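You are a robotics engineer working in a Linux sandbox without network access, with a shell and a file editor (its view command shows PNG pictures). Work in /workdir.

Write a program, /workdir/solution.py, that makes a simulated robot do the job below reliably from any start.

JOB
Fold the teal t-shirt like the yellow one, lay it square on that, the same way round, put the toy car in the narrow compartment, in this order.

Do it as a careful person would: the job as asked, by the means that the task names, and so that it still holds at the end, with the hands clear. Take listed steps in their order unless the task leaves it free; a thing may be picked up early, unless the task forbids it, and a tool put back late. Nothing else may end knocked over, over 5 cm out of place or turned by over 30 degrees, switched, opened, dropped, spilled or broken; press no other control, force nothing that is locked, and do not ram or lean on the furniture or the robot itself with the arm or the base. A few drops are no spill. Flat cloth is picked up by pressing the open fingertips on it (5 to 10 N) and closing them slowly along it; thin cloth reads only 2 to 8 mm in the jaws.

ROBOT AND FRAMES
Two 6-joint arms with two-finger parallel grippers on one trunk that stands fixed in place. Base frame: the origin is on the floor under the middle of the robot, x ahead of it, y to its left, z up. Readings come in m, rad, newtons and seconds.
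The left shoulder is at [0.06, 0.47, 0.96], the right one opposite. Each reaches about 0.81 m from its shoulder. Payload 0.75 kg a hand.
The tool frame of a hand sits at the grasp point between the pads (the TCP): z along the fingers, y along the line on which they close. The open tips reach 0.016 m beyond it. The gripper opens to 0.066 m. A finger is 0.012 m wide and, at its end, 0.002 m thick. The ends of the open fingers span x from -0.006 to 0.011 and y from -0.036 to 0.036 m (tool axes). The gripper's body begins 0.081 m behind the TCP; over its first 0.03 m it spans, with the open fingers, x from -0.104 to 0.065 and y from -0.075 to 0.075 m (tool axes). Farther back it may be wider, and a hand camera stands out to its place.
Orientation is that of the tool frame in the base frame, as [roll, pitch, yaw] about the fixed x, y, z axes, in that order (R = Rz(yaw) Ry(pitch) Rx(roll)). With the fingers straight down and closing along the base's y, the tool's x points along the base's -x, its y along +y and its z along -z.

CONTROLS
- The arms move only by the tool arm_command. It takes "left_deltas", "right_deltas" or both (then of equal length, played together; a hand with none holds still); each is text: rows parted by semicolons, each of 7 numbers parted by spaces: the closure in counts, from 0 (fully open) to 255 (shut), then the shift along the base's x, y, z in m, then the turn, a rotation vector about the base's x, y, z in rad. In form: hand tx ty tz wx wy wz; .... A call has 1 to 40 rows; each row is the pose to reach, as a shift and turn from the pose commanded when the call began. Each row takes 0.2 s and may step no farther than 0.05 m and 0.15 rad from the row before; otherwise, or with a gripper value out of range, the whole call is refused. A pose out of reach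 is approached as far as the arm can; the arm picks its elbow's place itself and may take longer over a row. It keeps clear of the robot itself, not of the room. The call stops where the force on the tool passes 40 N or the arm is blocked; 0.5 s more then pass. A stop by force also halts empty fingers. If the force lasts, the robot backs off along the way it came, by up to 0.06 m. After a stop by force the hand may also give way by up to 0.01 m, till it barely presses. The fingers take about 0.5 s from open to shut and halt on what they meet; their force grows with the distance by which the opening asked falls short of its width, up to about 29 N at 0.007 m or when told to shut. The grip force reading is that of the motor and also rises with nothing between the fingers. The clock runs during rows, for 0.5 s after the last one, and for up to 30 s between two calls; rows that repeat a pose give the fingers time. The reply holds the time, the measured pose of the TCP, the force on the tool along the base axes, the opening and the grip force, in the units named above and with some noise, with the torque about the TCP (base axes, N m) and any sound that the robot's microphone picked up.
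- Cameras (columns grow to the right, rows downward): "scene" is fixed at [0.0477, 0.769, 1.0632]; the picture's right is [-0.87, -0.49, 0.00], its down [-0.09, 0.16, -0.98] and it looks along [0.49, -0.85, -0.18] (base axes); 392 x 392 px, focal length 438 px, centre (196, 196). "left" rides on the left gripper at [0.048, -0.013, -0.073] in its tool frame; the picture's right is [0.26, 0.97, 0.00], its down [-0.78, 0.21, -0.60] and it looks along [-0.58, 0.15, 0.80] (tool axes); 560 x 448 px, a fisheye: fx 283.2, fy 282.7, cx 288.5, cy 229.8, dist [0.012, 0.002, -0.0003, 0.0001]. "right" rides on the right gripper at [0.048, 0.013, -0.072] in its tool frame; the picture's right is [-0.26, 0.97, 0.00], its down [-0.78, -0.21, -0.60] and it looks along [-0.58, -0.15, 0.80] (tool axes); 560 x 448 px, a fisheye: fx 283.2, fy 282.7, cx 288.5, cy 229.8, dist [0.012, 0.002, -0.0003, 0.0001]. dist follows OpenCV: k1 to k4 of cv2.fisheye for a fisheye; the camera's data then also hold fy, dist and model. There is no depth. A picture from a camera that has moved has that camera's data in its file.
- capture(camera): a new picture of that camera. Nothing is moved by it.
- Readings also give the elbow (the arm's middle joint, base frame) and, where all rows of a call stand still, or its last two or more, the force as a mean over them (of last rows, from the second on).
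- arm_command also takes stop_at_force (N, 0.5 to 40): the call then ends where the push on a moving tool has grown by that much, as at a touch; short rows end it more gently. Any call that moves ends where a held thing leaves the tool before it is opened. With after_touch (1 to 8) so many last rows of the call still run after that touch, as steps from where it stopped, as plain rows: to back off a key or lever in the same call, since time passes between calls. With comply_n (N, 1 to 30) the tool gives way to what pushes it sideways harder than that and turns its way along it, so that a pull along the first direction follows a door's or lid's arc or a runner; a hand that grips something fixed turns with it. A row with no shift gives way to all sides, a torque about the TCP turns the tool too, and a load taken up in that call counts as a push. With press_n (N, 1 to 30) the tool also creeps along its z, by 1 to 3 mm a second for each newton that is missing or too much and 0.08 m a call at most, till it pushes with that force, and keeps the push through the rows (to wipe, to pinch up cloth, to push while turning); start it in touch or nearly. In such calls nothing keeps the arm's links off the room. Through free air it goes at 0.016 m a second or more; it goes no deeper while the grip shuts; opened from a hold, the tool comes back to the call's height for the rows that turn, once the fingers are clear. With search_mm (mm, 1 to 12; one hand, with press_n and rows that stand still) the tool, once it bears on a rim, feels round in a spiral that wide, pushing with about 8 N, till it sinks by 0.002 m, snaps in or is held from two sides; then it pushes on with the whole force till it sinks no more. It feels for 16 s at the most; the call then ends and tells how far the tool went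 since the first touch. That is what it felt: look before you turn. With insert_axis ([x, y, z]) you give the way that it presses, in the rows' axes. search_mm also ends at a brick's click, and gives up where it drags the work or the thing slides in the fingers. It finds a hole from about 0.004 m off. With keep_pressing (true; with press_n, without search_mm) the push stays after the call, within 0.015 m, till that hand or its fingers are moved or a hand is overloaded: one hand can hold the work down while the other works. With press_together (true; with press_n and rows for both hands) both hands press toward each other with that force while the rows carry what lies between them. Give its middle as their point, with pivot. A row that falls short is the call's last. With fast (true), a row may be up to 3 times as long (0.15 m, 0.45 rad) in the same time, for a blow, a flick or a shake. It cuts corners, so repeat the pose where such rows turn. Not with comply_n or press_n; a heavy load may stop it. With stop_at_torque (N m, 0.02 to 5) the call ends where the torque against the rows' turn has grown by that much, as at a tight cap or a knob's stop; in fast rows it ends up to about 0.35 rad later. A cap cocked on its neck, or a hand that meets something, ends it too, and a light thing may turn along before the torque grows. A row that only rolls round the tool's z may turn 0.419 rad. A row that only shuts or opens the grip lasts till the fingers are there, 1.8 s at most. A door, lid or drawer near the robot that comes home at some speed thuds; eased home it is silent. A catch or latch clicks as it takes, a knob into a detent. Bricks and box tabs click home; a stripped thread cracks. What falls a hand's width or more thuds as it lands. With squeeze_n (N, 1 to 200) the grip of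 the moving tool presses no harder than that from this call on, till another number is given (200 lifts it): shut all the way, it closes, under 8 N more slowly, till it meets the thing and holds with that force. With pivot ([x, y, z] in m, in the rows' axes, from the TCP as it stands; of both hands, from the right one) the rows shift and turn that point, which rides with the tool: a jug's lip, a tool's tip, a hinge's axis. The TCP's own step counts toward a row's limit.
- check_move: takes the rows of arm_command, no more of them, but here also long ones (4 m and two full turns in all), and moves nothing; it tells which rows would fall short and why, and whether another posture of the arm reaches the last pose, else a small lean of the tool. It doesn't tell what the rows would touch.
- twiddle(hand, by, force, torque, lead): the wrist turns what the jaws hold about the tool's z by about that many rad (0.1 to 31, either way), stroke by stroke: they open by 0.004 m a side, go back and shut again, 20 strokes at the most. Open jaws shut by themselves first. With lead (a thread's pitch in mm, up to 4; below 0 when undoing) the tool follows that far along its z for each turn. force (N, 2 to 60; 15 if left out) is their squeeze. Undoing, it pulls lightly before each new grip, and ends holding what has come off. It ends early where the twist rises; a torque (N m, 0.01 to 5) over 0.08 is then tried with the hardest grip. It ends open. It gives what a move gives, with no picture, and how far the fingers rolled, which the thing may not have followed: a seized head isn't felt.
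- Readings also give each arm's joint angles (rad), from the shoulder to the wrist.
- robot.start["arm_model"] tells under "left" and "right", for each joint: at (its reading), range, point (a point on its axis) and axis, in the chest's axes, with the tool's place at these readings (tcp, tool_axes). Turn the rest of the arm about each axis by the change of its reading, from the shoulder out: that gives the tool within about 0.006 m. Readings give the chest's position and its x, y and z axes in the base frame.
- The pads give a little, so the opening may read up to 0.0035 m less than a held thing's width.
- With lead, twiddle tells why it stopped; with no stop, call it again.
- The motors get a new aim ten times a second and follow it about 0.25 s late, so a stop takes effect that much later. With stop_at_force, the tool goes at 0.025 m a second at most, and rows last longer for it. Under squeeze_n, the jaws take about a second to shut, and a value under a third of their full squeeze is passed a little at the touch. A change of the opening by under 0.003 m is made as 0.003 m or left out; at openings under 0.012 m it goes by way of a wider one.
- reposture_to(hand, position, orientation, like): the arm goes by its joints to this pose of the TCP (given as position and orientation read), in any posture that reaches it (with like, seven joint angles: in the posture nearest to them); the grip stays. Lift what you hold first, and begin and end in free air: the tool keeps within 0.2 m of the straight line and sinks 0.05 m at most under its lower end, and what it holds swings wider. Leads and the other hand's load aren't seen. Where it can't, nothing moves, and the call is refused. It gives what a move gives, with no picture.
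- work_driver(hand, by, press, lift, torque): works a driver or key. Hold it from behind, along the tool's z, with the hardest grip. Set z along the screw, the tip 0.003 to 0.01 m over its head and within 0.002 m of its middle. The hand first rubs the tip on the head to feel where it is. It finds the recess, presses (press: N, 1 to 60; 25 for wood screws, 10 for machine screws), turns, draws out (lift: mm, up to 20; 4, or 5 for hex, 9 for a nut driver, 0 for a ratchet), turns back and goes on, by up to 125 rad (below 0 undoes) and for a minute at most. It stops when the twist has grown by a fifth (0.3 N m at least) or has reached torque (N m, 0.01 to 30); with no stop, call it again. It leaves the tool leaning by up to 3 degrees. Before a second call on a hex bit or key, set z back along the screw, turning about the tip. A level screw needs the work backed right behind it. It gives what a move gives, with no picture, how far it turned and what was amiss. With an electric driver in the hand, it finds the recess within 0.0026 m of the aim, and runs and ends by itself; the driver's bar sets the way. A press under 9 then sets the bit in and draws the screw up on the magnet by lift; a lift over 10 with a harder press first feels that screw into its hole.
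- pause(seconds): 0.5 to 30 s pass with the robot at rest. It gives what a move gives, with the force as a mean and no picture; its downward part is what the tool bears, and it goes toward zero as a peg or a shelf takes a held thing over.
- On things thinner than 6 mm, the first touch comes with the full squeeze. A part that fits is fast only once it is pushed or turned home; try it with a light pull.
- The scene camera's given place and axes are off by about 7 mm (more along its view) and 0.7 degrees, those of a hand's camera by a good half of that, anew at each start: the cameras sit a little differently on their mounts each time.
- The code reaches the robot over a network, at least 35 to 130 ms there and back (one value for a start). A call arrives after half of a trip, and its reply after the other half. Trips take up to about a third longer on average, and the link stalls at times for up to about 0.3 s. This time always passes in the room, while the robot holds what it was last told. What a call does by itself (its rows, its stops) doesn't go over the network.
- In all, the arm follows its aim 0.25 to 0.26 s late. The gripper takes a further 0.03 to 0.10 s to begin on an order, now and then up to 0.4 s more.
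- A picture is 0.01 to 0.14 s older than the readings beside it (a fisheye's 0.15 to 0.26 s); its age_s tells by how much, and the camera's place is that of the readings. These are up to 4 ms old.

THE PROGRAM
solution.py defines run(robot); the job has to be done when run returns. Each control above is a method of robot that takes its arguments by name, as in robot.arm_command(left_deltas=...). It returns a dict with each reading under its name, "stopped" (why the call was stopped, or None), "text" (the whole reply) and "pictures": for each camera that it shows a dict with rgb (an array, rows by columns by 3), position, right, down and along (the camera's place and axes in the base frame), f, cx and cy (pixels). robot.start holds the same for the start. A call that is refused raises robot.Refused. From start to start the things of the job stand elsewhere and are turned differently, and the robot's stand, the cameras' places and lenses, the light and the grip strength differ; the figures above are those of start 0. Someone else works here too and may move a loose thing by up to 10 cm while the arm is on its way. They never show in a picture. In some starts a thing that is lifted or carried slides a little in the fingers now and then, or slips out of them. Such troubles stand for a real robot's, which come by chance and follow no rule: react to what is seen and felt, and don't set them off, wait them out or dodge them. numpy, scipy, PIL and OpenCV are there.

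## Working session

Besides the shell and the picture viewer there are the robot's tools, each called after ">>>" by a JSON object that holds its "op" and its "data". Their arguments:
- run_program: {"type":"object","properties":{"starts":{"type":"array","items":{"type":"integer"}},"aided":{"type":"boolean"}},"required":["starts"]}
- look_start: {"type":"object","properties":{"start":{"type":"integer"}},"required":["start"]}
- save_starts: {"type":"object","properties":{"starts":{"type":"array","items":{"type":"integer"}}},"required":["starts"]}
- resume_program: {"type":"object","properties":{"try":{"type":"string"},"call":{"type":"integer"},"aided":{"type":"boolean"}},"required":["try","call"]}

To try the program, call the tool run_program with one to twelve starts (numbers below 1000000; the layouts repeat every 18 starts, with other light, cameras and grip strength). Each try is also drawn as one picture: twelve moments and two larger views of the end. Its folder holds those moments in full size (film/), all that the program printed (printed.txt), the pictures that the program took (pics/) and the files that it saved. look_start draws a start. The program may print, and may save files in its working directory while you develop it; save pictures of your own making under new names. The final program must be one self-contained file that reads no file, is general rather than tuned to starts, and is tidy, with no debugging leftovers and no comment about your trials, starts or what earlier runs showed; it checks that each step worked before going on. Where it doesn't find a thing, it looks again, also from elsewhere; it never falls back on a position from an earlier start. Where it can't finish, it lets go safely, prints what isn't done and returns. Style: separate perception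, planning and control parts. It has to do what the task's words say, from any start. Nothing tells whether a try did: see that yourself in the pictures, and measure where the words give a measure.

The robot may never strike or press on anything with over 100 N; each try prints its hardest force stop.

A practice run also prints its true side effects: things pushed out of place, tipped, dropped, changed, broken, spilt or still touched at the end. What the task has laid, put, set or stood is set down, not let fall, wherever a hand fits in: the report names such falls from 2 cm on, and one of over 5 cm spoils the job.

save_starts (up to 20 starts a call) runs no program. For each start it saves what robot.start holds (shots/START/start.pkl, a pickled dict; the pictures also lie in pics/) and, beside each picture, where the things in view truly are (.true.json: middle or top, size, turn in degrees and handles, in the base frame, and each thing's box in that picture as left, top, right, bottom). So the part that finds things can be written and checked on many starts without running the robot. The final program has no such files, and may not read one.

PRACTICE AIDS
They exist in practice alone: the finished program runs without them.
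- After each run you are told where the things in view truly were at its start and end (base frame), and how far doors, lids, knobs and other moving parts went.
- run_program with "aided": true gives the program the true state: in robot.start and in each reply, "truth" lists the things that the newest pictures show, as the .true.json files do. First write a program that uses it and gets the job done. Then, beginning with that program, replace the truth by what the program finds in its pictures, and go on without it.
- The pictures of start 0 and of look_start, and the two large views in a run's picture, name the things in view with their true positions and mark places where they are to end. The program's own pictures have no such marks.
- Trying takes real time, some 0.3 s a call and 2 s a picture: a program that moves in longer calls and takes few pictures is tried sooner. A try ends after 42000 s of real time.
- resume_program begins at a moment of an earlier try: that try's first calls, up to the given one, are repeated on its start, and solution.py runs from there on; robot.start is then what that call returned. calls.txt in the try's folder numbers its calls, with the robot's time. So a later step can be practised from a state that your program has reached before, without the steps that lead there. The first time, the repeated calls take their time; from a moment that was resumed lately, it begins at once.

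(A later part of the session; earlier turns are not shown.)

```bash
cd /workdir; cat src/b2_things.py src/b3_shirt.py
```

```text
# =====================================================================================
# Perception: the things on the table
# =====================================================================================

class Block(namedtuple("Block", "centre yaw size top")):
    """An upright block; its first size is measured along `yaw`."""

    def local(self, points):
        return (np.asarray(points)[..., :2] - self.centre) @ np.c_[along(self.yaw), perp(along(self.yaw))]

    def distance(self, points):
        """How far points lie outside of its outline, seen from above."""
        beyond = np.abs(self.local(points)) - np.asarray(self.size) / 2
        return np.linalg.norm(np.maximum(beyond, 0), axis=-1) + np.minimum(beyond.max(-1), 0)

    def at(self, offsets):
        """The places that lie so far ahead and to the left of its middle."""
        return self.centre + np.asarray(offsets) @ np.array([along(self.yaw), perp(along(self.yaw))])

    def corners(self):
        return self.at(np.array([(1, 1), (1, -1), (-1, -1), (-1, 1)]) * self.size / 2)

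    def stands_as(self, other):
        return np.linalg.norm(self.corners() - other.corners(), axis=1).max() < 0.02

    def carried(self, old, new):
        """Where this block is once the block `old`, which holds it, has become `new`."""
        return self._replace(centre=new.at(old.local(self.centre)), yaw=self.yaw + new.yaw - old.yaw)

    def facing(self, direction):
        """The same block, with the one of its four yaws that is nearest to the direction."""
        quarters = int(np.round(wrap(direction - self.yaw) / (np.pi / 2)))
        size = np.asarray(self.size)[::-1] if quarters % 2 else self.size
        return self._replace(yaw=wrap(self.yaw + quarters * np.pi / 2), size=size)


COLOURS = {     # bounds on log(red / green) and log(blue / green), the table being grey
    "teal": (-3.0, -0.3, -0.08, 0.28),
    "pink": (0.15, 0.62, 0.055, 0.4),
    "red": (0.62, 3.0, -0.06, 0.3),
    "yellow": (-0.1, 0.22, -3.0, -0.33),
}


def coloured(view, name):
    red, blue = np.log(view.colour[..., 0] / view.colour[..., 1]), np.log(view.colour[..., 2] / view.colour[..., 1])
    low_red, high_red, low_blue, high_blue = COLOURS[name]
    return (low_red < red) & (red < high_red) & (low_blue < blue) & (blue < high_blue)


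class Plan:
    """A map of a level plane, seen from above."""

    def __init__(self, z, low=(0.1, -0.75), high=(1.1, 0.7), cell=0.004):
        self.low, self.cell = np.array(low, float), cell
        x, y = np.meshgrid(np.arange(low[0], high[0], cell), np.arange(low[1], high[1], cell))
        self.points = np.dstack([x, y, np.full_like(x, z)])

    def places(self, pixels):
        return self.low + np.asarray(pixels) * self.cell

    def pixels(self, places):
        return (np.asarray(places)[..., :2] - self.low) / self.cell

    def blend(self, views, image_of):
        """The mean of the views' images on this plane, steep and near views counting most."""
        total, weights = 0.0, 0.0
        for view in views:
            pixels = view.project(self.points)
            steepness = (view.p[2] - self.points[..., 2]) / np.linalg.norm(self.points - view.p, axis=2)
            weight = (sample(~view.hidden, pixels) > 0.99) * np.maximum(steepness, 0) ** 4
            total, weights = total + weight * sample(image_of(view), pixels), weights + weight
        return total / np.maximum(weights, 1e-6), weights > 0.01

    def filled(self, outline):
        mask = np.zeros(self.points.shape[:2], np.uint8)
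        return cv2.fillPoly(mask, [np.int32(np.round(self.pixels(outline)))], 1)

    def patches(self, mask, least_area):
        """The outlines of the mask's patches, the largest first."""
        outlines = cv2.findContours(mask.astype(np.uint8), cv2.RETR_EXTERNAL, cv2.CHAIN_APPROX_NONE)[0]
        return [self.places(outline[:, 0]) for outline in sorted(outlines, key=cv2.contourArea, reverse=True)
                if cv2.contourArea(outline) * self.cell ** 2 > least_area]


def block_around(points, top):
    centre, size, angle = cv2.minAreaRect(np.float32(points))
    return Block(np.array(centre), rad(angle), np.array(size), top)


def coloured_blocks(views, names, top, least_area):
    """Rough blocks around the patches that show these colours at a height."""
    plan = Plan(top)
    share, _ = plan.blend(views, lambda view: sum(coloured(view, name) for name in names))
    mask = cv2.morphologyEx((share > 0.55).astype(np.uint8), cv2.MORPH_CLOSE, disc(3))
    return [block_around(outline, top) for outline in plan.patches(mask, least_area)]


def outline_rays(view, names, near, bottom):
    """The rays along the outline of the coloured thing that the rough block `near` stands for."""
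    mask = sum(coloured(view, name) for name in names).astype(np.uint8)
    mask = cv2.morphologyEx(cv2.morphologyEx(mask, cv2.MORPH_CLOSE, disc(2)), cv2.MORPH_OPEN, disc(1))
    outlines = cv2.findContours(mask, cv2.RETR_EXTERNAL, cv2.CHAIN_APPROX_NONE)[0]
    pixels = np.concatenate([outline[:, 0] for outline in outlines if len(outline) > 30] + [np.zeros((0, 2))]) + 0.5
    rays = view.rays(pixels)
    pixels = pixels[(rays[:, 2] < -0.3) & (np.abs(block_misfit(near, bottom, view.p, rays)) < 0.02)]
    if len(pixels) < 20:
        return np.zeros((0, 3))
    hull = cv2.convexHull(np.float32(view.on_plane(pixels, near.top)[:, :2]))
    depth = np.array([cv2.pointPolygonTest(hull, tuple(p), True) for p in view.on_plane(pixels, near.top)[:, :2]])
    visible = cv2.erode((~view.hidden).astype(np.uint8), disc(3), borderValue=0)
    return view.rays(spread(pixels[(depth < 0.003) & (sample(visible, pixels) > 0.5)], 80))


def block_misfit(block, bottom, origin, rays):
    """How far rays pass outside of a block."""
    heights = np.linspace(bottom, block.top, 5)[:, None]
    places = origin + rays * ((heights - origin[2]) / np.minimum(rays[:, 2], -0.01))[..., None]
    return block.distance(places).min(0) * np.abs(rays[:, 2])


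def fit_block(views, names, guess, bottom=TABLE_Z):
    """The block whose outline fits the coloured thing's in all the views."""
    outlines = [(view.p, outline_rays(view, names, guess, bottom)) for view in views]
    if sum(len(rays) for _, rays in outlines) < 30:
        return guess
    x = start = np.r_[guess.centre, guess.yaw, guess.size, guess.top]
    leeway = np.array([0.02, 0.02, 0.3, 0.02, 0.02, 0.002])

    def residuals(x, scale):
        block = Block(x[:2], x[2], x[3:5], x[5])
        misfits = np.concatenate([block_misfit(block, bottom, *outline) for outline in outlines])
        return np.r_[0.3 * softened(misfits / scale), (x - start) / leeway]

    for scale in (0.006, 0.002):
        x = least_squares(residuals, x, args=(scale,), x_scale=leeway, max_nfev=20).x
    return Block(x[:2], x[2], x[3:5], x[5])


def star_centre(views, outline, height):
    """The middle of the white print on the shirt within this outline, or None."""
    plan = Plan(height, outline.min(0) - 0.02, outline.max(0) + 0.02, 0.002)
    white, _ = plan.blend(views, lambda view: (np.abs(np.log(view.colour / view.colour[..., 1:2])).max(2) < 0.2)
                          & (view.colour[..., 1] > 0.6))
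    stars = plan.patches((white > 0.5) & (cv2.erode(plan.filled(outline), disc(6)) > 0), 0.0004)
    return stars[0].mean(0) if stars else None


BOX_HEIGHT, COMPARTMENT_FLOOR, PILE_HEIGHT, PACKET_HEIGHT, CAR_HEIGHT = 0.068, 0.03, 0.042, 0.025, 0.03
CAR_BODY, CAR_SIZE = (0.067, 0.024), (0.074, 0.041)


def find_pile(views):
    """The yellow shirt, its yaw pointing to its collar."""
    top = TABLE_Z + PILE_HEIGHT
    blocks = coloured_blocks(views, ["yellow"], top, 0.015)
    if not blocks:
        return None
    steep = sorted(views, key=lambda view: unit(np.append(blocks[0].centre, top) - view.p)[2])
    pile = fit_block(steep[:3], ["yellow"], blocks[0], top - 0.012)
    star = star_centre(views, pile.corners(), top)
    return None if star is None else pile.facing(heading(pile.centre - star))


def find_box(views, pile):
    """The box that the pile lies in, its yaw pointing from its narrow compartment to the pile."""
    blocks = coloured_blocks(views, ["pink", "yellow", "teal"], TABLE_Z + BOX_HEIGHT, 0.03)
    blocks = [block for block in blocks if block.distance(pile.centre) < 0]
    if not blocks:
        return None
    box = fit_block(views, ["pink"], fit_block(views, ["pink"], blocks[0]))
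    lengthwise = along(box.yaw + np.argmax(box.size) * np.pi / 2)
    return box.facing(heading(lengthwise * np.sign(lengthwise @ along(pile.yaw))))


def find_compartment(views, box, pile):
    """The narrow compartment: it lies between the box's end and the bright top of the divider."""
    plan = Plan(box.top, box.centre - 0.2, box.centre + 0.2, 0.002)
    brightness, seen = plan.blend(views, lambda view: view.colour[..., 2] * coloured(view, "pink"))
    local = box.local(plan.points)
    inside = seen & (np.abs(local[..., 1]) < 0.4 * box.size[1])
    widths = 2 * box.local(pile.centre)[0] + np.arange(-0.016, 0.025, 0.002)
    profile = np.array([brightness[inside & (np.abs(local[..., 0] + box.size[0] / 2 - width) < 0.0015)].mean()
                        for width in widths])
    width = widths[np.argmax(profile - ndimage.grey_opening(profile, 7))]
    return Block(box.at(((width - box.size[0]) / 2, 0)), box.yaw, np.array([width, box.size[1]]) - 0.006, box.top)


def find_car(views, floor=0.0):
    """The red thing of the toy car's size that stands at this height, its yaw pointing along it."""
    cars = []
    for block in coloured_blocks(views, ["red"], TABLE_Z + floor + CAR_HEIGHT, 0.0008):
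        block = fit_block(views, ["red"], block, TABLE_Z + floor + 0.008)
        cars.append(block.facing(block.yaw + np.argmax(block.size) * np.pi / 2))
    car = min(cars, key=lambda car: dist(car.size, CAR_BODY), default=None)
    return car._replace(size=np.array(CAR_SIZE)) if car and dist(car.size, CAR_BODY) < 0.022 else None


def free_room(views, car):
    """Places on the table, and how far each lies from all things but the car."""
    plan = Plan(TABLE_Z + 0.01)
    bare, seen = plan.blend(views, lambda view: (np.abs(np.log(view.colour / view.colour[..., 1:2])).max(2) < 0.09)
                            & (np.abs(np.log(view.colour[..., 1])) < 0.4))
    taken = ((bare < 0.5) | ~seen) & (car.distance(plan.points) > 0.025)
    taken = cv2.morphologyEx(taken.astype(np.uint8), cv2.MORPH_OPEN, disc(1))
    return plan.points[..., :2].reshape(-1, 2), ndimage.distance_transform_edt(taken == 0).ravel() * plan.cell
# =====================================================================================
# Perception: the teal shirt
# =====================================================================================

Corner = namedtuple("Corner", "place inward sharpness")


class Shirt(namedtuple("Shirt", "outline star whole")):
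    """The lying shirt: its outline (counter-clockwise, a point every 2 mm), the middle of its print
    if that shows, and whether all of the outline was in sight."""

    def block(self, direction):
        return block_around(self.outline, TABLE_Z).facing(direction)

    def fill(self):
        """The share of its block that it covers."""
        return cv2.contourArea(np.float32(self.outline)) / np.prod(self.block(0.0).size)

    def corners(self, side=0.03):
        """The outline's jutting corners; `sharpness` is the angle by which the outline turns there."""
        steps, outline = int(side / 0.002), self.outline
        before, after = outline - np.roll(outline, steps, 0), np.roll(outline, -steps, 0) - outline
        turn = wrap(np.arctan2(after[:, 1], after[:, 0]) - np.arctan2(before[:, 1], before[:, 0]))
        peaks = (turn == ndimage.maximum_filter1d(turn, 2 * steps, mode="wrap")) & (turn > rad(30))
        return [Corner(outline[i], unit(unit(after[i]) - unit(before[i])), turn[i]) for i in np.nonzero(peaks)[0]]

    def corner_near(self, place):
        near = [c for c in self.corners(0.024) if c.sharpness > rad(45) and dist(c.place, place) < 0.035]
        return min(near, key=lambda c: dist(c.place, place), default=None)

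    def nearest(self, place):
        return self.outline[np.argmin(np.linalg.norm(self.outline - place, axis=1))]

    def sides(self, block, ahead):
        """Its left and its right edge, so far ahead of the middle of its block."""
        local = block.local(self.outline)
        across = local[np.abs(local[:, 0] - ahead) < 0.005, 1]
        return block.at([(ahead, across.max()), (ahead, across.min())])


def find_shirt(views, height):
    """The shirt whose edges lie at this height over the table, or None."""
    plan = Plan(TABLE_Z + height, (0.1, -0.55), (0.95, 0.7), 0.002)
    share, seen = plan.blend(views, lambda view: coloured(view, "teal"))
    outlines = plan.patches(cv2.morphologyEx((share > 0.7).astype(np.uint8), cv2.MORPH_CLOSE, disc(2)), 0.006)
    if not outlines:
        return None
    outline = outlines[0] if cv2.contourArea(np.float32(outlines[0]), True) > 0 else outlines[0][::-1]
    outline = ndimage.gaussian_filter1d(outline, 1.0, axis=0, mode="wrap")
    run = np.r_[0, np.cumsum(np.linalg.norm(np.roll(outline, -1, 0) - outline, axis=1))]
    outline = np.c_[tuple(np.interp(np.arange(0, run[-1], 0.002), run[:-1], line, period=run[-1])
                          for line in outline.T)]
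    rim = cv2.dilate(plan.filled(outline), disc(4)) - cv2.erode(plan.filled(outline), disc(1))
    return Shirt(outline, star_centre(views, outline, TABLE_Z + height), bool(seen[rim > 0].all()))


def hanging_ends(views, holder):
    """The ends of the hanging shirt, the lowest first: for each, its middle 2 cm above its tip."""
    offsets = np.arange(-0.14, 0.141, 0.004)
    heights = np.arange(holder[2] - 0.5, holder[2] - 0.15, 0.004)
    space = np.stack(np.meshgrid(holder[0] + offsets, holder[1] + offsets, heights, indexing="ij"), -1)
    possible, witnesses = np.ones(space.shape[:3], bool), np.zeros(space.shape[:3])
    for view in views:
        pixels = view.project(space.reshape(-1, len(heights), 3))
        teal = cv2.dilate(coloured(view, "teal").astype(np.uint8), disc(1))
        teal, seen = (sample(image, pixels).reshape(possible.shape) > 0.5 for image in (teal, ~view.hidden))
        possible &= teal | ~seen
        witnesses += teal
    labels, count = ndimage.label(possible & (witnesses >= 2))
    if not count:
        return []
    cloth = labels == 1 + np.argmax(np.bincount(labels.ravel())[1:])
    underside = np.where(cloth.any(2), cloth.argmax(2), len(heights))
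    ends = []
    for level in range(underside.min(), underside.min() + 12):
        lobes = ndimage.label(underside <= level + 5, np.ones((3, 3)))[0]
        for lobe in np.unique(lobes[underside == level]):
            if underside[lobes == lobe].min() == level:
                ends.append(np.append(space[lobes == lobe, 0, :2].mean(0), heights[0] + 0.004 * level + 0.016))
    return ends


# The shirt's pattern: across from its middle line, and up from its hem.
HEM_CORNER, ARMPIT, SLEEVE_TIP, SHOULDER = np.array([(0.135, 0.0), (0.146, 0.217), (0.231, 0.272), (0.128, 0.332)])
SLEEVE = [ARMPIT, (0.182, 0.202), SLEEVE_TIP, SHOULDER]
COLLAR = [(0.056, 0.368), (0.05, 0.376), (0.025, 0.364), (0.0, 0.362)]
MIRROR = np.array([-1.0, 1.0])


def stitched(corners):
    """Points every 6 mm along a line through the corners."""
    corners = np.array(corners, float)
    return np.concatenate([np.linspace(a, b, int(dist(a, b) / 0.006) + 1, endpoint=False)
                           for a, b in zip(corners, corners[1:])])


OPEN_SLEEVE = stitched([(0.144, 0.18)] + SLEEVE + COLLAR[:1])
OPEN_SIDE = stitched([(0.0, 0.0), HEM_CORNER] + SLEEVE + COLLAR)
OPEN_TOP = stitched([(0.142, 0.14)] + SLEEVE + COLLAR + [MIRROR * p for p in COLLAR[-2::-1] + [SHOULDER]])


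class Lie(namedtuple("Lie", "origin angle fit")):
    """How the pattern lies on the table, and the share of it that the outline bears out."""

    def axes(self):
        return np.array([along(self.angle), perp(along(self.angle))])

    def table(self, points):
        return self.origin + np.asarray(points) @ self.axes()

    def pattern(self, places):
        return (np.asarray(places)[..., :2] - self.origin) @ self.axes().T


def fit_pattern(shirt, part, tip=SLEEVE_TIP):
    """Where a part of the pattern fits the shirt's outline best; `tip` is a corner of that part."""
    tree = cKDTree(shirt.outline)

    def gaps(x):
        return tree.query(Lie(x[:2], x[2], 0).table(part))[0]

    tries = [np.append(corner.place - Lie(0.0, angle, 0).table(tip), angle)
             for corner in shirt.corners() for angle in rad(np.arange(0, 360, 6))]
    tries.sort(key=lambda x: np.minimum(gaps(x), 0.025).sum())
    fits = [minimize(lambda x: np.log1p((gaps(x) / 0.005) ** 2).sum(), x, method="Nelder-Mead",
                     options={"initial_simplex": x + np.r_[np.zeros((1, 3)), np.diag([0.01, 0.01, 0.06])],
                              "xatol": 3e-4, "fatol": 0.1}) for x in tries[:4]]
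    if not fits:
        return Lie(np.zeros(2), 0.0, 0.0)
    x = min(fits, key=lambda fit: fit.fun).x
    return Lie(x[:2], wrap(x[2]), float(np.mean(gaps(x) < 0.012)))


def open_sleeve_tips(shirt):
    """The corners that are the tips of sleeves lying flat, that of the shirt's own right sleeve first."""
    tips = []
    for side in (np.ones(2), MIRROR) if shirt.star is None else (MIRROR, np.ones(2)):
        lie = fit_pattern(shirt, OPEN_SLEEVE * side, SLEEVE_TIP * side)
        if lie.fit > 0.95:
            tips.append(shirt.corner_near(lie.table(SLEEVE_TIP * side)))
    return [tip for tip in tips if tip]


def folded_edge(shirt, lie):
    """How far from the middle line the side opposite the open one ends, from the hem to the shoulder."""
    points = lie.pattern(shirt.outline)
    return np.array([-points[np.abs(points[:, 1] - up) < 0.004, 0].min(initial=0.0)
                     for up in np.linspace(0.03, 0.32, 16)])
```

```bash
cd /workdir; cat src/d_control.py; cat dev/tail.py
```

```text
# =====================================================================================
# Control: moving
# =====================================================================================

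ROW_SHIFT, ROW_TURN, ROWS_PER_CALL = 0.048, 0.145, 40
SHUT, EMPTY_WIDTH = 0.0, 0.0007


def rows_needed(a, b, shift=ROW_SHIFT, turn=ROW_TURN):
    travel = max(dist(a.tip, b.tip), dist(tcp(a), tcp(b)))
    return int(max(np.ceil(travel / shift), np.ceil(np.linalg.norm(rotvec(b.R @ a.R.T)) / turn), 1))


def tcp(pose):
    return pose.tip - TIP * pose.R[:, 2]


def row_text(origin, rows):
    lines = []
    for pose, opening in rows:
        closure = int(round(255 * np.clip(1 - opening / FULL_OPENING, 0, 1)))
        change = np.r_[tcp(pose) - tcp(origin), rotvec(pose.R @ origin.R.T)]
        lines.append(f"{closure} " + " ".join(f"{x:.5f}" for x in change))
    return "; ".join(lines)


def early_end(reply):
    """Why a call ended before its last row was done, or None."""
    return reply["stopped"] or next((line for line in reply["text"].splitlines() if "out of reach" in line), None)


def listed(ways):
    return {h: [way] if isinstance(way, Pose) else list(way) for h, way in ways.items()}


class Body:
    """Moves the hands in true coordinates, and keeps the newest readings."""

    def __init__(self, robot):
        self.robot = robot
        chest = np.array(robot.start["chest position"])
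        self.arms = {h: Arm(robot.start["arm_model"][h], chest) for h in HANDS}
        self.take(robot.start)
        self.opening = {h: FULL_OPENING for h in HANDS}
        self.holding = {h: False for h in HANDS}
        self.sent, self.aim, self.lag = {}, {}, {}
        for hand in HANDS:
            self.restart(hand)

    def take(self, reply):
        self.read, self.width = {}, {}
        for hand in HANDS:
            R = Rotation.from_euler("xyz", reply[hand + "_orientation"]).as_matrix()
            self.read[hand] = Pose(np.array(reply[hand + "_position"]) + TIP * R[:, 2], R)
            self.width[hand] = reply[hand + "_width"]

    def restart(self, hand):
        """Go on from the measured pose, which the robot takes as its command after a stop."""
        self.sent[hand], self.aim[hand] = self.read[hand], self.pose(hand)
        self.lag[hand] = np.zeros(6)

    def rest(self):
        """Send both hands to their resting poses, which makes the commanded poses known exactly."""
        for hand, pose in REST.items():
            self.take(self.robot.reposture_to(
                hand=hand, position=tcp(pose).tolist(), like=np.insert(self.arms[hand].inverse(pose), 2, 0).tolist(),
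                orientation=Rotation.from_matrix(pose.R).as_euler("xyz").tolist()))
            self.restart(hand)
            self.sent[hand] = pose

    def pose(self, hand):
        return self.arms[hand].true_pose(self.read[hand])

    def held(self):
        """Where the fingertips truly are, with the axes that they were sent to."""
        return {h: Pose(self.pose(h).tip, self.aim[h].R) for h in HANDS}

    def look(self, *hands, wait=0.5):
        """Pictures from these hands' cameras, once all has come to rest."""
        self.take(self.robot.pause(seconds=wait))
        self.check_holds()
        return [View(self.robot.capture(camera=h)["pictures"][h], self.arms[h], self.read[h]) for h in hands]

    def commands(self, hand, path):
        """The poses to command for a true path: joint errors and friction are allowed for."""
        arm, lag, poses = self.arms[hand], self.lag[hand], []
        before = arm.inverse(self.aim[hand])
        for pose in path:
            q = arm.inverse(pose)
            if q is None:
                raise Failure(f"the {hand} arm does not reach {np.round(pose.tip, 2)}")
            step = q - (q if before is None else before)
            lifting = np.array([0.004, 0.0042 * abs(arm.gravity_torque(q)[1]), 0.014, 0.004, 0.005, 0.005])
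            lowering = np.array([0.004, 0.0, 0.002, 0.004, 0.003, 0.005])
            lag = np.clip(lag + 4 * step, -lifting, lowering)
            poses.append((arm.forward(q - arm.joint_error(q) + lag), lag))
            before = q
        return poses

    def play(self, paths, openings=None):
        """Run equally long true paths, one for each hand named, with one opening or one for each pose."""
        count = max(map(len, paths.values()), default=0)
        done, stops = 0, 0
        while done < count:
            commands = {h: self.commands(h, paths[h][done:]) for h in paths}
            rows, index, last = {h: [] for h in paths}, [], dict(self.sent)
            for i in range(count - done):
                parts = max(rows_needed(last[h], commands[h][i][0]) for h in paths)
                if index and len(index) + parts > ROWS_PER_CALL:
                    break
                for h in paths:
                    opening = self.opening[h] if openings is None else np.broadcast_to(openings, count)[done + i]
                    rows[h] += [(between(last[h], commands[h][i][0], (k + 1) / parts), opening) for k in range(parts)]
                    last[h] = commands[h][i][0]
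                index += [i] * parts
            reply = self.robot.arm_command(**{h + "_deltas": row_text(self.sent[h], rows[h]) for h in paths})
            self.take(reply)
            trouble = early_end(reply)
            row = re.search(r"row (\d+)", trouble or "")
            row = min(int(row[1]), len(index)) - 1 if row else -1
            for h in paths:
                self.sent[h], self.lag[h] = commands[h][index[row]]
                self.aim[h], self.opening[h] = paths[h][done + index[row]], rows[h][row][1]
                if trouble:
                    self.restart(h)
            self.check_holds()
            done, stops = done + index[row] + 1, stops + bool(trouble)
            if stops > 2:
                raise Failure("an arm is held up: " + trouble)

    def check_holds(self):
        lost = [h for h in HANDS if self.holding[h] and self.width[h] < EMPTY_WIDTH]
        for hand in lost:
            self.holding[hand] = False
        if lost:
            raise Failure(f"the {' and the '.join(lost)} hand lost its hold")

    def lines(self, starts, ways, step, turn):
        """Paths along straight lines through the poses, the hands going leg by leg together."""
        paths, at = {h: [] for h in ways}, dict(starts)
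        for leg in zip(*ways.values()):
            ends = dict(zip(ways, leg))
            for h, end in ends.items():
                if self.arms[h].margin(end) < -0.05:
                    raise Failure(f"the {h} arm does not reach {np.round(end.tip, 2)}")
            count = max(rows_needed(at[h], ends[h], step, turn) for h in ways)
            for h in ways:
                paths[h] += [between(at[h], ends[h], (i + 1) / count) for i in range(count)]
            at.update(ends)
        return paths

    def move(self, step=0.028, turn=0.1, opening=None, **ways):
        """Move the hands named along straight lines through their poses."""
        self.play(self.lines(self.aim, listed(ways), step, turn), opening)

    def travel(self, opening=None, step=0.025, **ways):
        """Move the hands named to their first poses by turning each joint evenly, then on along lines."""
        ways, spans, count = listed(ways), {}, 1
        for h, (end, *_) in ways.items():
            spans[h] = start, goal = self.arms[h].inverse(self.aim[h]), self.arms[h].inverse(end)
            if start is None or self.arms[h].margin(end) < 0:
                raise Failure(f"the {h} arm does not reach {np.round(end.tip, 2)}")
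            coarse = [self.arms[h].forward(q) for q in np.linspace(start, goal, 7)]
            count = max(count, *(rows_needed(a, b, 0.04 / 6, 0.125 / 6) for a, b in zip(coarse, coarse[1:])))
        onward = self.lines({h: way[0] for h, way in ways.items()}, {h: way[1:] for h, way in ways.items()}, step, 0.1)
        paths = {h: [self.arms[h].forward(q) for q in np.linspace(*spans[h], count + 1)[1:]] + onward[h] for h in ways}
        self.play(paths, opening)

    def set_opening(self, hands, opening, rows=1):
        """Open or shut the fingers where they are."""
        ramp = np.linspace(max((self.opening[h] for h in hands), default=0), opening, rows + 1)[1:]
        self.holding.update({h: False for h in hands})
        self.play({h: [raised(self.aim[h], 0.0002 * (i % 2 - 1)) for i in range(rows + 1)] for h in hands},
                  [*ramp, opening])
        self.holding.update({h: opening == SHUT and self.width[h] > EMPTY_WIDTH for h in hands})


# =====================================================================================
# Control: taking hold and letting go
# =====================================================================================

class Hands(Body):
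    """The ways in which the hands take hold of things."""

    def pressing(self, hand, pose, force):
        """The pose to aim at for the soft arm to press at `pose` with about this force."""
        return raised(pose, -force * self.arms[hand].radius(pose.tip) ** 2 / 310)

    def corrected(self, hand, pose):
        """The pose to aim at for the hand to get to `pose`, given how far it is off its aim now."""
        return Pose(pose.tip - self.pose(hand).tip + self.aim[hand].tip, pose.R)

    def pinch(self, plan, opening=0.024):
        """Pinch up flat cloth; plan(extra) gives the hands' poses, so much farther from its edge."""
        for extra in (0.0, 0.004, 0.009):
            poses = {h: pose for h, pose in plan(extra).items() if not self.holding[h]}
            first = 0.075 if extra else 0.12
            self.travel(opening, **{h: [raised(pose, up) for up in (first, 0.025)] for h, pose in poses.items()})
            aims = {}
            for h, pose in poses.items():
                arm = self.arms[h]
                creep = along(arm.bearing(pose.tip)) * 0.02 * max(arm.radius(pose.tip) - 0.4, 0)
                aims[h] = self.pressing(h, self.corrected(h, Pose(pose.tip - np.append(creep, -0.002), pose.R)), 7)
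            self.move(0.009, **aims)
            self.set_opening(poses, SHUT, 5)
            missed = [h for h in poses if not self.holding[h]]
            if not missed:
                return
            self.release(missed, opening, 0.05)
        raise Failure("the cloth was not caught")

    def scoop(self, edges, opening):
        """Slide the lower fingers under these edges and shut on all their layers."""
        table = {h: 0.0 for h in edges}

        def poses(*places):
            return {h: [scooping(self.arms[h], *edges[h], depth, table[h] + height, width)
                        for depth, height, width in places] for h in edges}

        self.travel(opening, **poses((-0.02, 0.14, opening), (-0.018, 0.03, opening)))
        self.move(0.012, **poses((-0.014, -0.005, opening)))
        table = {h: self.pose(h).tip[2] - level[0].tip[2] for h, level in poses((0.0, 0.0, opening)).items()}
        if max(table.values()) > 0.015:
            raise Failure("a hand has come down on something")
        self.move(0.01, **poses((-0.014, 0.001, opening), (0.022, 0.003, opening)))
        widths = [*np.linspace(opening, SHUT, 6)[1:], SHUT, SHUT]
        self.play(poses(*((0.022, 0.003 + 0.0007 * i, w) for i, w in enumerate(widths[1:] + [SHUT]))), widths)
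        self.holding.update({h: self.width[h] > EMPTY_WIDTH for h in edges})
        if not all(self.holding[h] for h in edges):
            raise Failure("the cloth's edge was not caught")

    def drag(self, hand, poses):
        """Draw cloth along under the open fingertips."""
        self.travel(FULL_OPENING, **{hand: [raised(poses[0], 0.12), raised(poses[0], 0.04)]})
        self.move(0.015, **{hand: self.pressing(hand, poses[0], 4)})
        self.move(0.02, 0.07, **{hand: [self.pressing(hand, pose, 4) for pose in poses[1:]]})
        self.move(**{hand: raised(poses[-1], 0.1)})

    def release(self, hands, opening=0.025, up=0.1):
        self.set_opening(hands, opening)
        self.move(**{h: reaching(self.arms[h], self.aim[h].tip + UP * up, yaw_of(self.aim[h]))
                     if self.arms[h].margin(raised(self.aim[h], up)) < 0.05 else raised(self.aim[h], up) for h in hands})

    def withdraw(self, opening):
        """Open both hands and draw the fingers out from under the cloth."""
        self.set_opening(HANDS, opening, 3)
        self.move(0.018, **{h: [backed(self.aim[h], 0.04), raised(backed(self.aim[h], 0.05), 0.1)] for h in HANDS})


# ===================================================================== DEV HARNESS (not part of the final program)
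import os, glob, pickle, time, sys, traceback
np.set_printoptions(suppress=True, linewidth=200, precision=4)
_T0 = time.time(); _SHOTS = []; _SNAPS = []; _JOB = [None]
OPTS = dict(scene=False, stop=None, first=None)
def log(*a):
    with open('log.txt', 'a') as f: print(*a, file=f)
def note(*a): log('NOTE', *a)
_print = print
def print(*a, **k):
    _print(*a, **k)
    if not k: log('NOTE PRINT', *a)
def freeze(x):
    if isinstance(x, tuple) and hasattr(x, '_fields'): return ('NT', type(x).__name__, [freeze(v) for v in x])
    if isinstance(x, dict): return {k: freeze(v) for k, v in x.items()}
    if isinstance(x, list): return [freeze(v) for v in x]
    return x
def thaw(x):
    if isinstance(x, tuple) and len(x) == 3 and isinstance(x[0], str) and x[0] == 'NT': return globals()[x[1]](*[thaw(v) for v in x[2]])
    if isinstance(x, dict): return {k: thaw(v) for k, v in x.items()}
    if isinstance(x, list): return [thaw(v) for v in x]
    return x
class Proxy:
    def __init__(s, robot):
        s.r = robot; s.Refused = robot.Refused; s.start = dict(robot.start); s.n = 0; s.t = s.start['time_s']
        if 'arm_model' not in s.start:
            first = pickle.load(open('/workdir/shots/0/start.pkl', 'rb'))
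            s.start['arm_model'] = first['arm_model']; s.start.setdefault('chest position', first['chest position'])
    def shot(s, camera, o):
        b = _JOB[0].hands
        _SHOTS.append(dict(side=camera, pic=o['pictures'][camera], truth=o.get('truth'), read={k: tuple(v) for k, v in b.read.items()}, w=dict(b.width),
                           errors=b.arms[camera].errors.copy() if camera in HANDS else None, t=s.t))
        T = [t for t in o.get('truth') or [] if t['name'].startswith('teal')]
        log(f'  shot {len(_SHOTS)-1} {camera}', *([T[0].get(k) for k in ('own_corners', 'neck', 'top_z')] if T else []))
    def scene(s):
        s.n += 1; s.shot('scene', s.r.capture(camera='scene'))
    def __getattr__(s, name):
        def call(**k):
            o = getattr(s.r, name)(**k); s.n += 1; s.t = o.get('time_s', s.t); s.last = o
            if name == 'capture': s.shot(k['camera'], o)
            return o
        return call
def _flush(): pickle.dump(_SHOTS, open('log.pkl', 'wb'))
_play = Body.play
def _logged_play(b, paths, openings=None):
    try: _play(b, paths, openings)
    finally:
        o = getattr(b.robot, 'last', None)
        for h in paths if o and 'text' in o else ():
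            P = b.pose(h)
            log(f"  #{b.robot.n} t={b.robot.t:.1f} ({time.time()-_T0:.0f}s) {sys._getframe(2).f_code.co_name.replace("_filmed_move","move")} {h} tip={P.tip.round(4)} e={((P.tip-b.aim[h].tip)*1000).round(1)} eR={np.degrees(rotvec(P.R@b.aim[h].R.T)).round(1)} w={b.width[h]} m={min(b.arms[h].margin(p) for p in paths[h]):.2f} F={o.get(h+'_wrist_force')}")
Body.play = _logged_play
_early = early_end
def early_end(reply):
    r = _early(reply)
    if r: note('STOP', reply['time_s'], r[:160])
    return r
def _noting(name, show):
    f = globals()[name]
    def g(*a, **k):
        r = f(*a, **k)
        try: note(name, show(r, *a))
        except Exception as e: note(name, 'show failed', e)
        return r
    globals()[name] = g
def _blk(b): return b and f'c={b.centre.round(3)} yaw={np.degrees(b.yaw):.0f} size={np.round(b.size,3)}'
_noting('find_shirt', lambda r, v, *a: r and f'n={len(v)} shot={len(_SHOTS)-1} {_blk(r.block(0.0))} fill={r.fill():.2f} star={r.star} whole={r.whole}')
_noting('fit_pattern', lambda r, *a: f'{r.origin.round(3)} {np.degrees(r.angle):.0f} fit={r.fit:.2f}')
_noting('folded_edge', lambda r, *a: (r * 1000).round().astype(int))
_noting('hanging_ends', lambda r, v, h: (np.round(r, 3).tolist(), h.round(3)))
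_noting('corner_to_lift', lambda r, *a: r and (r.place.round(3), round(np.degrees(r.sharpness))))
for _n in ('find_pile', 'find_box', 'find_car', 'find_compartment', 'box_for_laying'): _noting(_n, lambda r, *a: _blk(r))
_noting('calibrate', lambda r, *a: np.round(r, 4)); _noting('parking_place', lambda r, *a: r.round(3))
_set_opening = Body.set_opening
def _logged_set(b, hands, opening, rows=1):
    _set_opening(b, hands, opening, rows)
    if opening == SHUT: note('SHUT', {h: (b.width[h], b.pose(h).tip.round(3).tolist()) for h in hands})
Body.set_opening = _logged_set
_scoop = Hands.scoop
def _logged_scoop(b, *a, **k):
    try: return _scoop(b, *a, **k)
    finally: note('SCOOP', {h: (b.width[h], b.pose(h).tip.round(3).tolist()) for h in HANDS})
Hands.scoop = _logged_scoop
class Halt(Exception): pass
def _staged(name):
    f = getattr(Job, name)
    def g(job):
        b = job.hands; _flush()
        state = dict(step=name, t=b.robot.t, job=freeze({k: v for k, v in vars(job).items() if k not in ('robot', 'hands', 'arms')}),
                     hands=freeze({k: v for k, v in vars(b).items() if k not in ('robot', 'arms')}), errors={h: b.arms[h].errors for h in HANDS},
                     model=b.robot.start['arm_model'], chest=b.robot.start['chest position'])
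        _SNAPS.append(state); pickle.dump(_SNAPS, open('snaps.pkl', 'wb'))
        note(f'STEP {name} after call {b.robot.n} t={b.robot.t:.1f} real={time.time()-_T0:.0f}')
        if OPTS['stop'] and OPTS['stop'](name, [s['step'] for s in _SNAPS]): raise Halt()
        return f(job)
    g.__name__ = name; setattr(Job, name, g)
STEPS = [n for n in ('survey', 'spread', 'fetch', 'fold_side', 'fold_across', 'lay_on_pile', 'check_pile', 'stow_car', 'tidy_up') if hasattr(Job, n)]
def run(robot):
    for n in STEPS: _staged(n)
    robot = Proxy(robot); s = os.getcwd().split('start')[-1]; snap = None
    if robot.t > 0:
        for f in sorted(glob.glob(f'/workdir/runs/*_start{s}/snaps.pkl'))[::-1]:
            for x in pickle.load(open(f, 'rb')):
                if snap is None and abs(x['t'] - robot.t) < 0.6 and all(dist(x['hands']['read'][h][2][0], robot.start[h + '_position']) < 0.02 for h in HANDS):
                    snap = x; note('resumed from', f, x['step'], x['t']); robot.start['arm_model'] = x['model']; robot.start['chest position'] = x['chest']
    job = _JOB[0] = Job(robot); step = 'survey'
    if snap:
        vars(job).update(thaw(snap['job'])); vars(job.hands).update(thaw(snap['hands'])); step = snap['step']
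        for h in HANDS: job.arms[h].errors = snap['errors'][h]
    try:
        step = OPTS['first'] or step
        if step != 'tidy_up': job.work(getattr(job, step))
        job.work(job.tidy_up, 4)
        print('undone', job.undone)
    except Halt: print('halted')
    except Exception: print(traceback.format_exc()[-1500:])
    finally: _flush()
_move = Body.move
def _filmed_move(b, step=0.028, turn=0.1, opening=None, **ways):
    caller = sys._getframe(1).f_code.co_name
    cuts = OPTS['scene'] and len(ways) == 2 and OPTS['scene'].get(caller)
    if not cuts: return _move(b, step, turn, opening, **ways)
    for lo, hi in zip([0] + cuts, cuts + [99]):
        _move(b, step, turn, opening, **{h: w[lo:hi] for h, w in ways.items()}); b.robot.scene()
Body.move = _filmed_move
```

```bash
cd /workdir; ls runs | tail -8; cat dev/g.sh; cat dev/pick.py; grep -n "" runs/049_start11/log.txt | sed -n '/STEP fold_side/,$p' | cut -c1-230 | head -70
```

```text
045_start0
046_start0
047_start0
047_start3
048_start0
048_start3
049_start11
049_start16
#!/bin/bash
for r in /workdir/runs/$1*; do echo == $(basename $r); grep -E "PINCH|stopped|SHORT|NOTE" $r/log.txt | sed 's/np.float64//g; s/array//g; s/\([0-9]\.[0-9][0-9][0-9][0-9]\)[0-9]*/\1/g' | cut -c1-${2:-200}; done
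"""python3 dev/pick.py cols N  RUN_startS:id:t[cx,cy,half,z] | RUN:id:c[x0,y0,size] | RUN:id:r"""
from tv import *
N=int(sys.argv[2]); ims=[]; lab=[]; C={}
for s in sys.argv[3:]:
    run,i,k=s.split(':'); p=runpath(run)
    if p not in C: C[p]=pickle.load(open(p+'/log.pkl','rb'))
    if int(i)>=len(C[p]): continue
    r=C[p][int(i)]; a=eval(k[1:] or '0')
    if k[0]=='t': im=topview(r,grid(a[0]-a[2],a[0]+a[2],a[1]-a[2],a[1]+a[2],2*a[2]/N,a[3]))
    else:
        a=a or ([0,0,392] if r['side']=='scene' else [56,0,448]); im=cv2.resize(bgr(r['pic']['rgb'])[a[1]:a[1]+a[2],a[0]:a[0]+a[2]],(N,N),interpolation=cv2.INTER_CUBIC)
    ims.append(im[:N,:N]); lab.append(f'{run}:{i}')
montage(ims,int(sys.argv[1]),'/workdir/dev/t.png',1,lab)
85:NOTE STEP fold_side after call 66 t=117.8 real=530
86:  #67 t=120.2 (532s) views_of left tip=[0.4421 0.1357 1.104 ] e=[ 0.1 -0.8 -4.3] eR=[0.3 0.  0.1] w=0.0653 m=0.21 F=[-17.5, 14.8, -14.7]
87:  #67 t=120.2 (532s) views_of right tip=[ 0.3016 -0.2483  0.9969] e=[ 1.5  1.7 -3.1] eR=[-0.2  0.5  0.1] w=0.066 m=0.42 F=[8.7, 8.4, 4.5]
88:  shot 21 left [[0.605, -0.066, 0.742], [0.427, -0.045, 0.757], [0.522, 0.238, 0.751], [0.657, 0.233, 0.741]] [0.511, 0.302, 0.745] 0.776
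89:NOTE find_shirt n=1 shot=21 c=[0.524 0.126] yaw=-7 size=[0.281 0.367] fill=0.83 star=None whole=False
90:  #70 t=123.4 (537s) views_of left tip=[0.4521 0.1722 1.0985] e=[ 2.1 -0.4 -6. ] eR=[0.5 0.3 0. ] w=0.0653 m=0.23 F=[22.2, -15.6, 13.6]
91:  #70 t=123.4 (537s) views_of right tip=[ 0.3006 -0.2493  0.9965] e=[ 0.6  0.7 -3.5] eR=[-0.2  0.5 -0. ] w=0.066 m=0.79 F=[9.5, 9.9, 5.0]
92:  shot 22 left [[0.605, -0.066, 0.742], [0.427, -0.045, 0.757], [0.522, 0.238, 0.751], [0.657, 0.233, 0.741]] [0.511, 0.302, 0.745] 0.776
93:NOTE find_shirt n=2 shot=22 c=[0.524 0.125] yaw=-7 size=[0.28  0.365] fill=0.84 star=None whole=True
94:NOTE fit_pattern [ 0.476 -0.056] 1 fit=0.91
95:NOTE folded_edge [98 95 99 99 98 97 95 92 90 86 83 80 77 75 73 70]
96:  #73 t=129.9 (546s) pinch left tip=[0.6737 0.2219 0.7631] e=[-1.7  1.8 -5.1] eR=[0.2 0.4 0.1] w=0.0226 m=0.23 F=[5.7, -1.7, 4.1]
97:  #73 t=129.9 (546s) pinch right tip=[ 0.5978 -0.0493  0.7643] e=[ 0.  -1.6 -4.2] eR=[-0.1  0.3 -0.2] w=0.0233 m=0.22 F=[0.5, 0.5, 3.6]
98:  #74 t=131.3 (555s) move left tip=[0.6738 0.2209 0.7441] e=[1.5 0.6 3.7] eR=[-0.3 -0.3  0.3] w=0.0226 m=0.18 F=[3.3, -0.2, 8.8]
99:  #74 t=131.3 (555s) move right tip=[ 0.5944 -0.0481  0.7429] e=[1.1 1.5 3.6] eR=[ 0.3 -0.5 -0.1] w=0.0233 m=0.18 F=[5.7, 3.4, 8.0]
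100:  #75 t=133.8 (578s) _logged_set left tip=[0.673  0.2177 0.7439] e=[ 0.7 -2.5  3.5] eR=[-0.2 -0.5  0.1] w=0.0043 m=0.18 F=[-15.1, 3.0, 8.9]
101:  #75 t=133.8 (578s) _logged_set right tip=[ 0.594  -0.0472  0.7429] e=[0.7 2.4 3.6] eR=[ 0.4 -0.5 -0.3] w=0.0 m=0.17 F=[-1.3, -0.5, 8.3]
102:NOTE SHUT {'left': (0.0043, [0.673, 0.218, 0.744]), 'right': (0.0, [0.594, -0.047, 0.743])}
103:  #76 t=134.8 (585s) _logged_set right tip=[ 0.5933 -0.047   0.7428] e=[0.  2.6 3.5] eR=[ 0.3 -0.5  0.3] w=0.0224 m=0.17 F=[-12.8, -9.4, 9.2]
104:  #77 t=135.9 (592s) move right tip=[ 0.5907 -0.0485  0.7809] e=[-2.6  1.1 -8.4] eR=[-0.3  0.6  0.1] w=0.023 m=0.23 F=[17.6, 14.3, -7.6]
105:  #78 t=137.3 (600s) pinch right tip=[ 0.5905 -0.0461  0.7601] e=[-4.7 -1.5 -8.5] eR=[-0.7  0.9  0. ] w=0.023 m=0.22 F=[-15.9, -14.3, 5.6]
106:  #79 t=138.5 (607s) move right tip=[ 0.5962 -0.0465  0.7429] e=[ 0.6  0.1 -0.6] eR=[ 0.  0. -0.] w=0.023 m=0.17 F=[-16.4, -12.9, 8.2]
107:  #80 t=140.4 (621s) _logged_set right tip=[ 0.5974 -0.0461  0.7429] e=[ 1.9  0.5 -0.5] eR=[ 0.4 -0.2  0.1] w=0.0 m=0.17 F=[-15.6, -11.7, 6.6]
108:NOTE SHUT {'right': (0.0, [0.597, -0.046, 0.743])}
109:  #81 t=141.4 (629s) _logged_set right tip=[ 0.5983 -0.0465  0.743 ] e=[ 2.7  0.1 -0.5] eR=[ 0.5 -0.1 -0.2] w=0.0228 m=0.17 F=[-17.8, -15.2, 6.8]
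110:  #82 t=142.4 (636s) move right tip=[ 0.5956 -0.0484  0.7854] e=[-0.  -1.8 -8.1] eR=[-0.3  0.4 -0.1] w=0.023 m=0.22 F=[18.5, 15.6, -6.7]
111:  #83 t=143.8 (645s) pinch right tip=[ 0.5884 -0.0419  0.7615] e=[-3.8 -1.3 -7.1] eR=[-0.6  0.8 -0.3] w=0.023 m=0.22 F=[-10.0, -10.3, 4.7]
112:  #84 t=144.9 (653s) move right tip=[ 0.5911 -0.0433  0.7427] e=[-0.4 -0.4  0.6] eR=[-0.1  0.1  0.2] w=0.023 m=0.17 F=[-8.6, -6.5, 8.6]
113:  #85 t=146.9 (671s) _logged_set right tip=[ 0.5925 -0.0438  0.7427] e=[ 1.  -0.9  0.6] eR=[ 0.1 -0.1  0.1] w=0.0 m=0.17 F=[-11.6, -10.2, 8.5]
114:NOTE SHUT {'right': (0.0, [0.593, -0.044, 0.743])}
115:  #86 t=147.9 (677s) _logged_set right tip=[ 0.5925 -0.0438  0.7427] e=[ 1.  -0.9  0.6] eR=[ 0.2 -0.1  0.1] w=0.0226 m=0.17 F=[-12.9, -10.0, 9.0]
116:  #87 t=149.1 (685s) move right tip=[ 0.5908 -0.0451  0.7838] e=[-0.8 -2.2 -8.3] eR=[-0.2  0.5  0.1] w=0.023 m=0.22 F=[17.5, 15.9, -5.7]
117:NOTE PRINT Trouble in fold_side: the cloth was not caught
118:  #88 t=150.0 (691s) _logged_set right tip=[ 0.5904 -0.0465  0.7828] e=[-1.1 -3.6 -9.3] eR=[-0.5  0.8 -0.4] w=0.04 m=0.27 F=[11.0, 8.8, -6.8]
119:  #89 t=151.4 (699s) move right tip=[ 0.5917 -0.0444  0.8843] e=[ 0.2 -1.5 -7.8] eR=[-0.2  0.6  0.1] w=0.04 m=0.31 F=[-2.1, -1.4, -7.0]
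120:  #90 t=152.2 (703s) move left tip=[0.673  0.2176 0.744 ] e=[ 0.7 -2.6  3.6] eR=[-0.2 -0.5  0.1] w=0.0043 m=0.18 F=[-15.3, 3.4, 10.2]
121:  #91 t=153.1 (708s) _logged_set left tip=[0.6744 0.2208 0.744 ] e=[2.1 0.5 3.6] eR=[-0.3 -0.4  0.6] w=0.04 m=0.18 F=[-11.4, 3.6, 9.3]
122:  #92 t=154.9 (717s) move left tip=[0.6714 0.2217 0.8721] e=[-0.9  1.4 -8.3] eR=[0.4 0.8 0.4] w=0.0403 m=0.24 F=[-2.0, 1.2, -7.2]
123:NOTE STEP fold_side after call 94 t=159.0 real=721
124:NOTE PRINT halted
```

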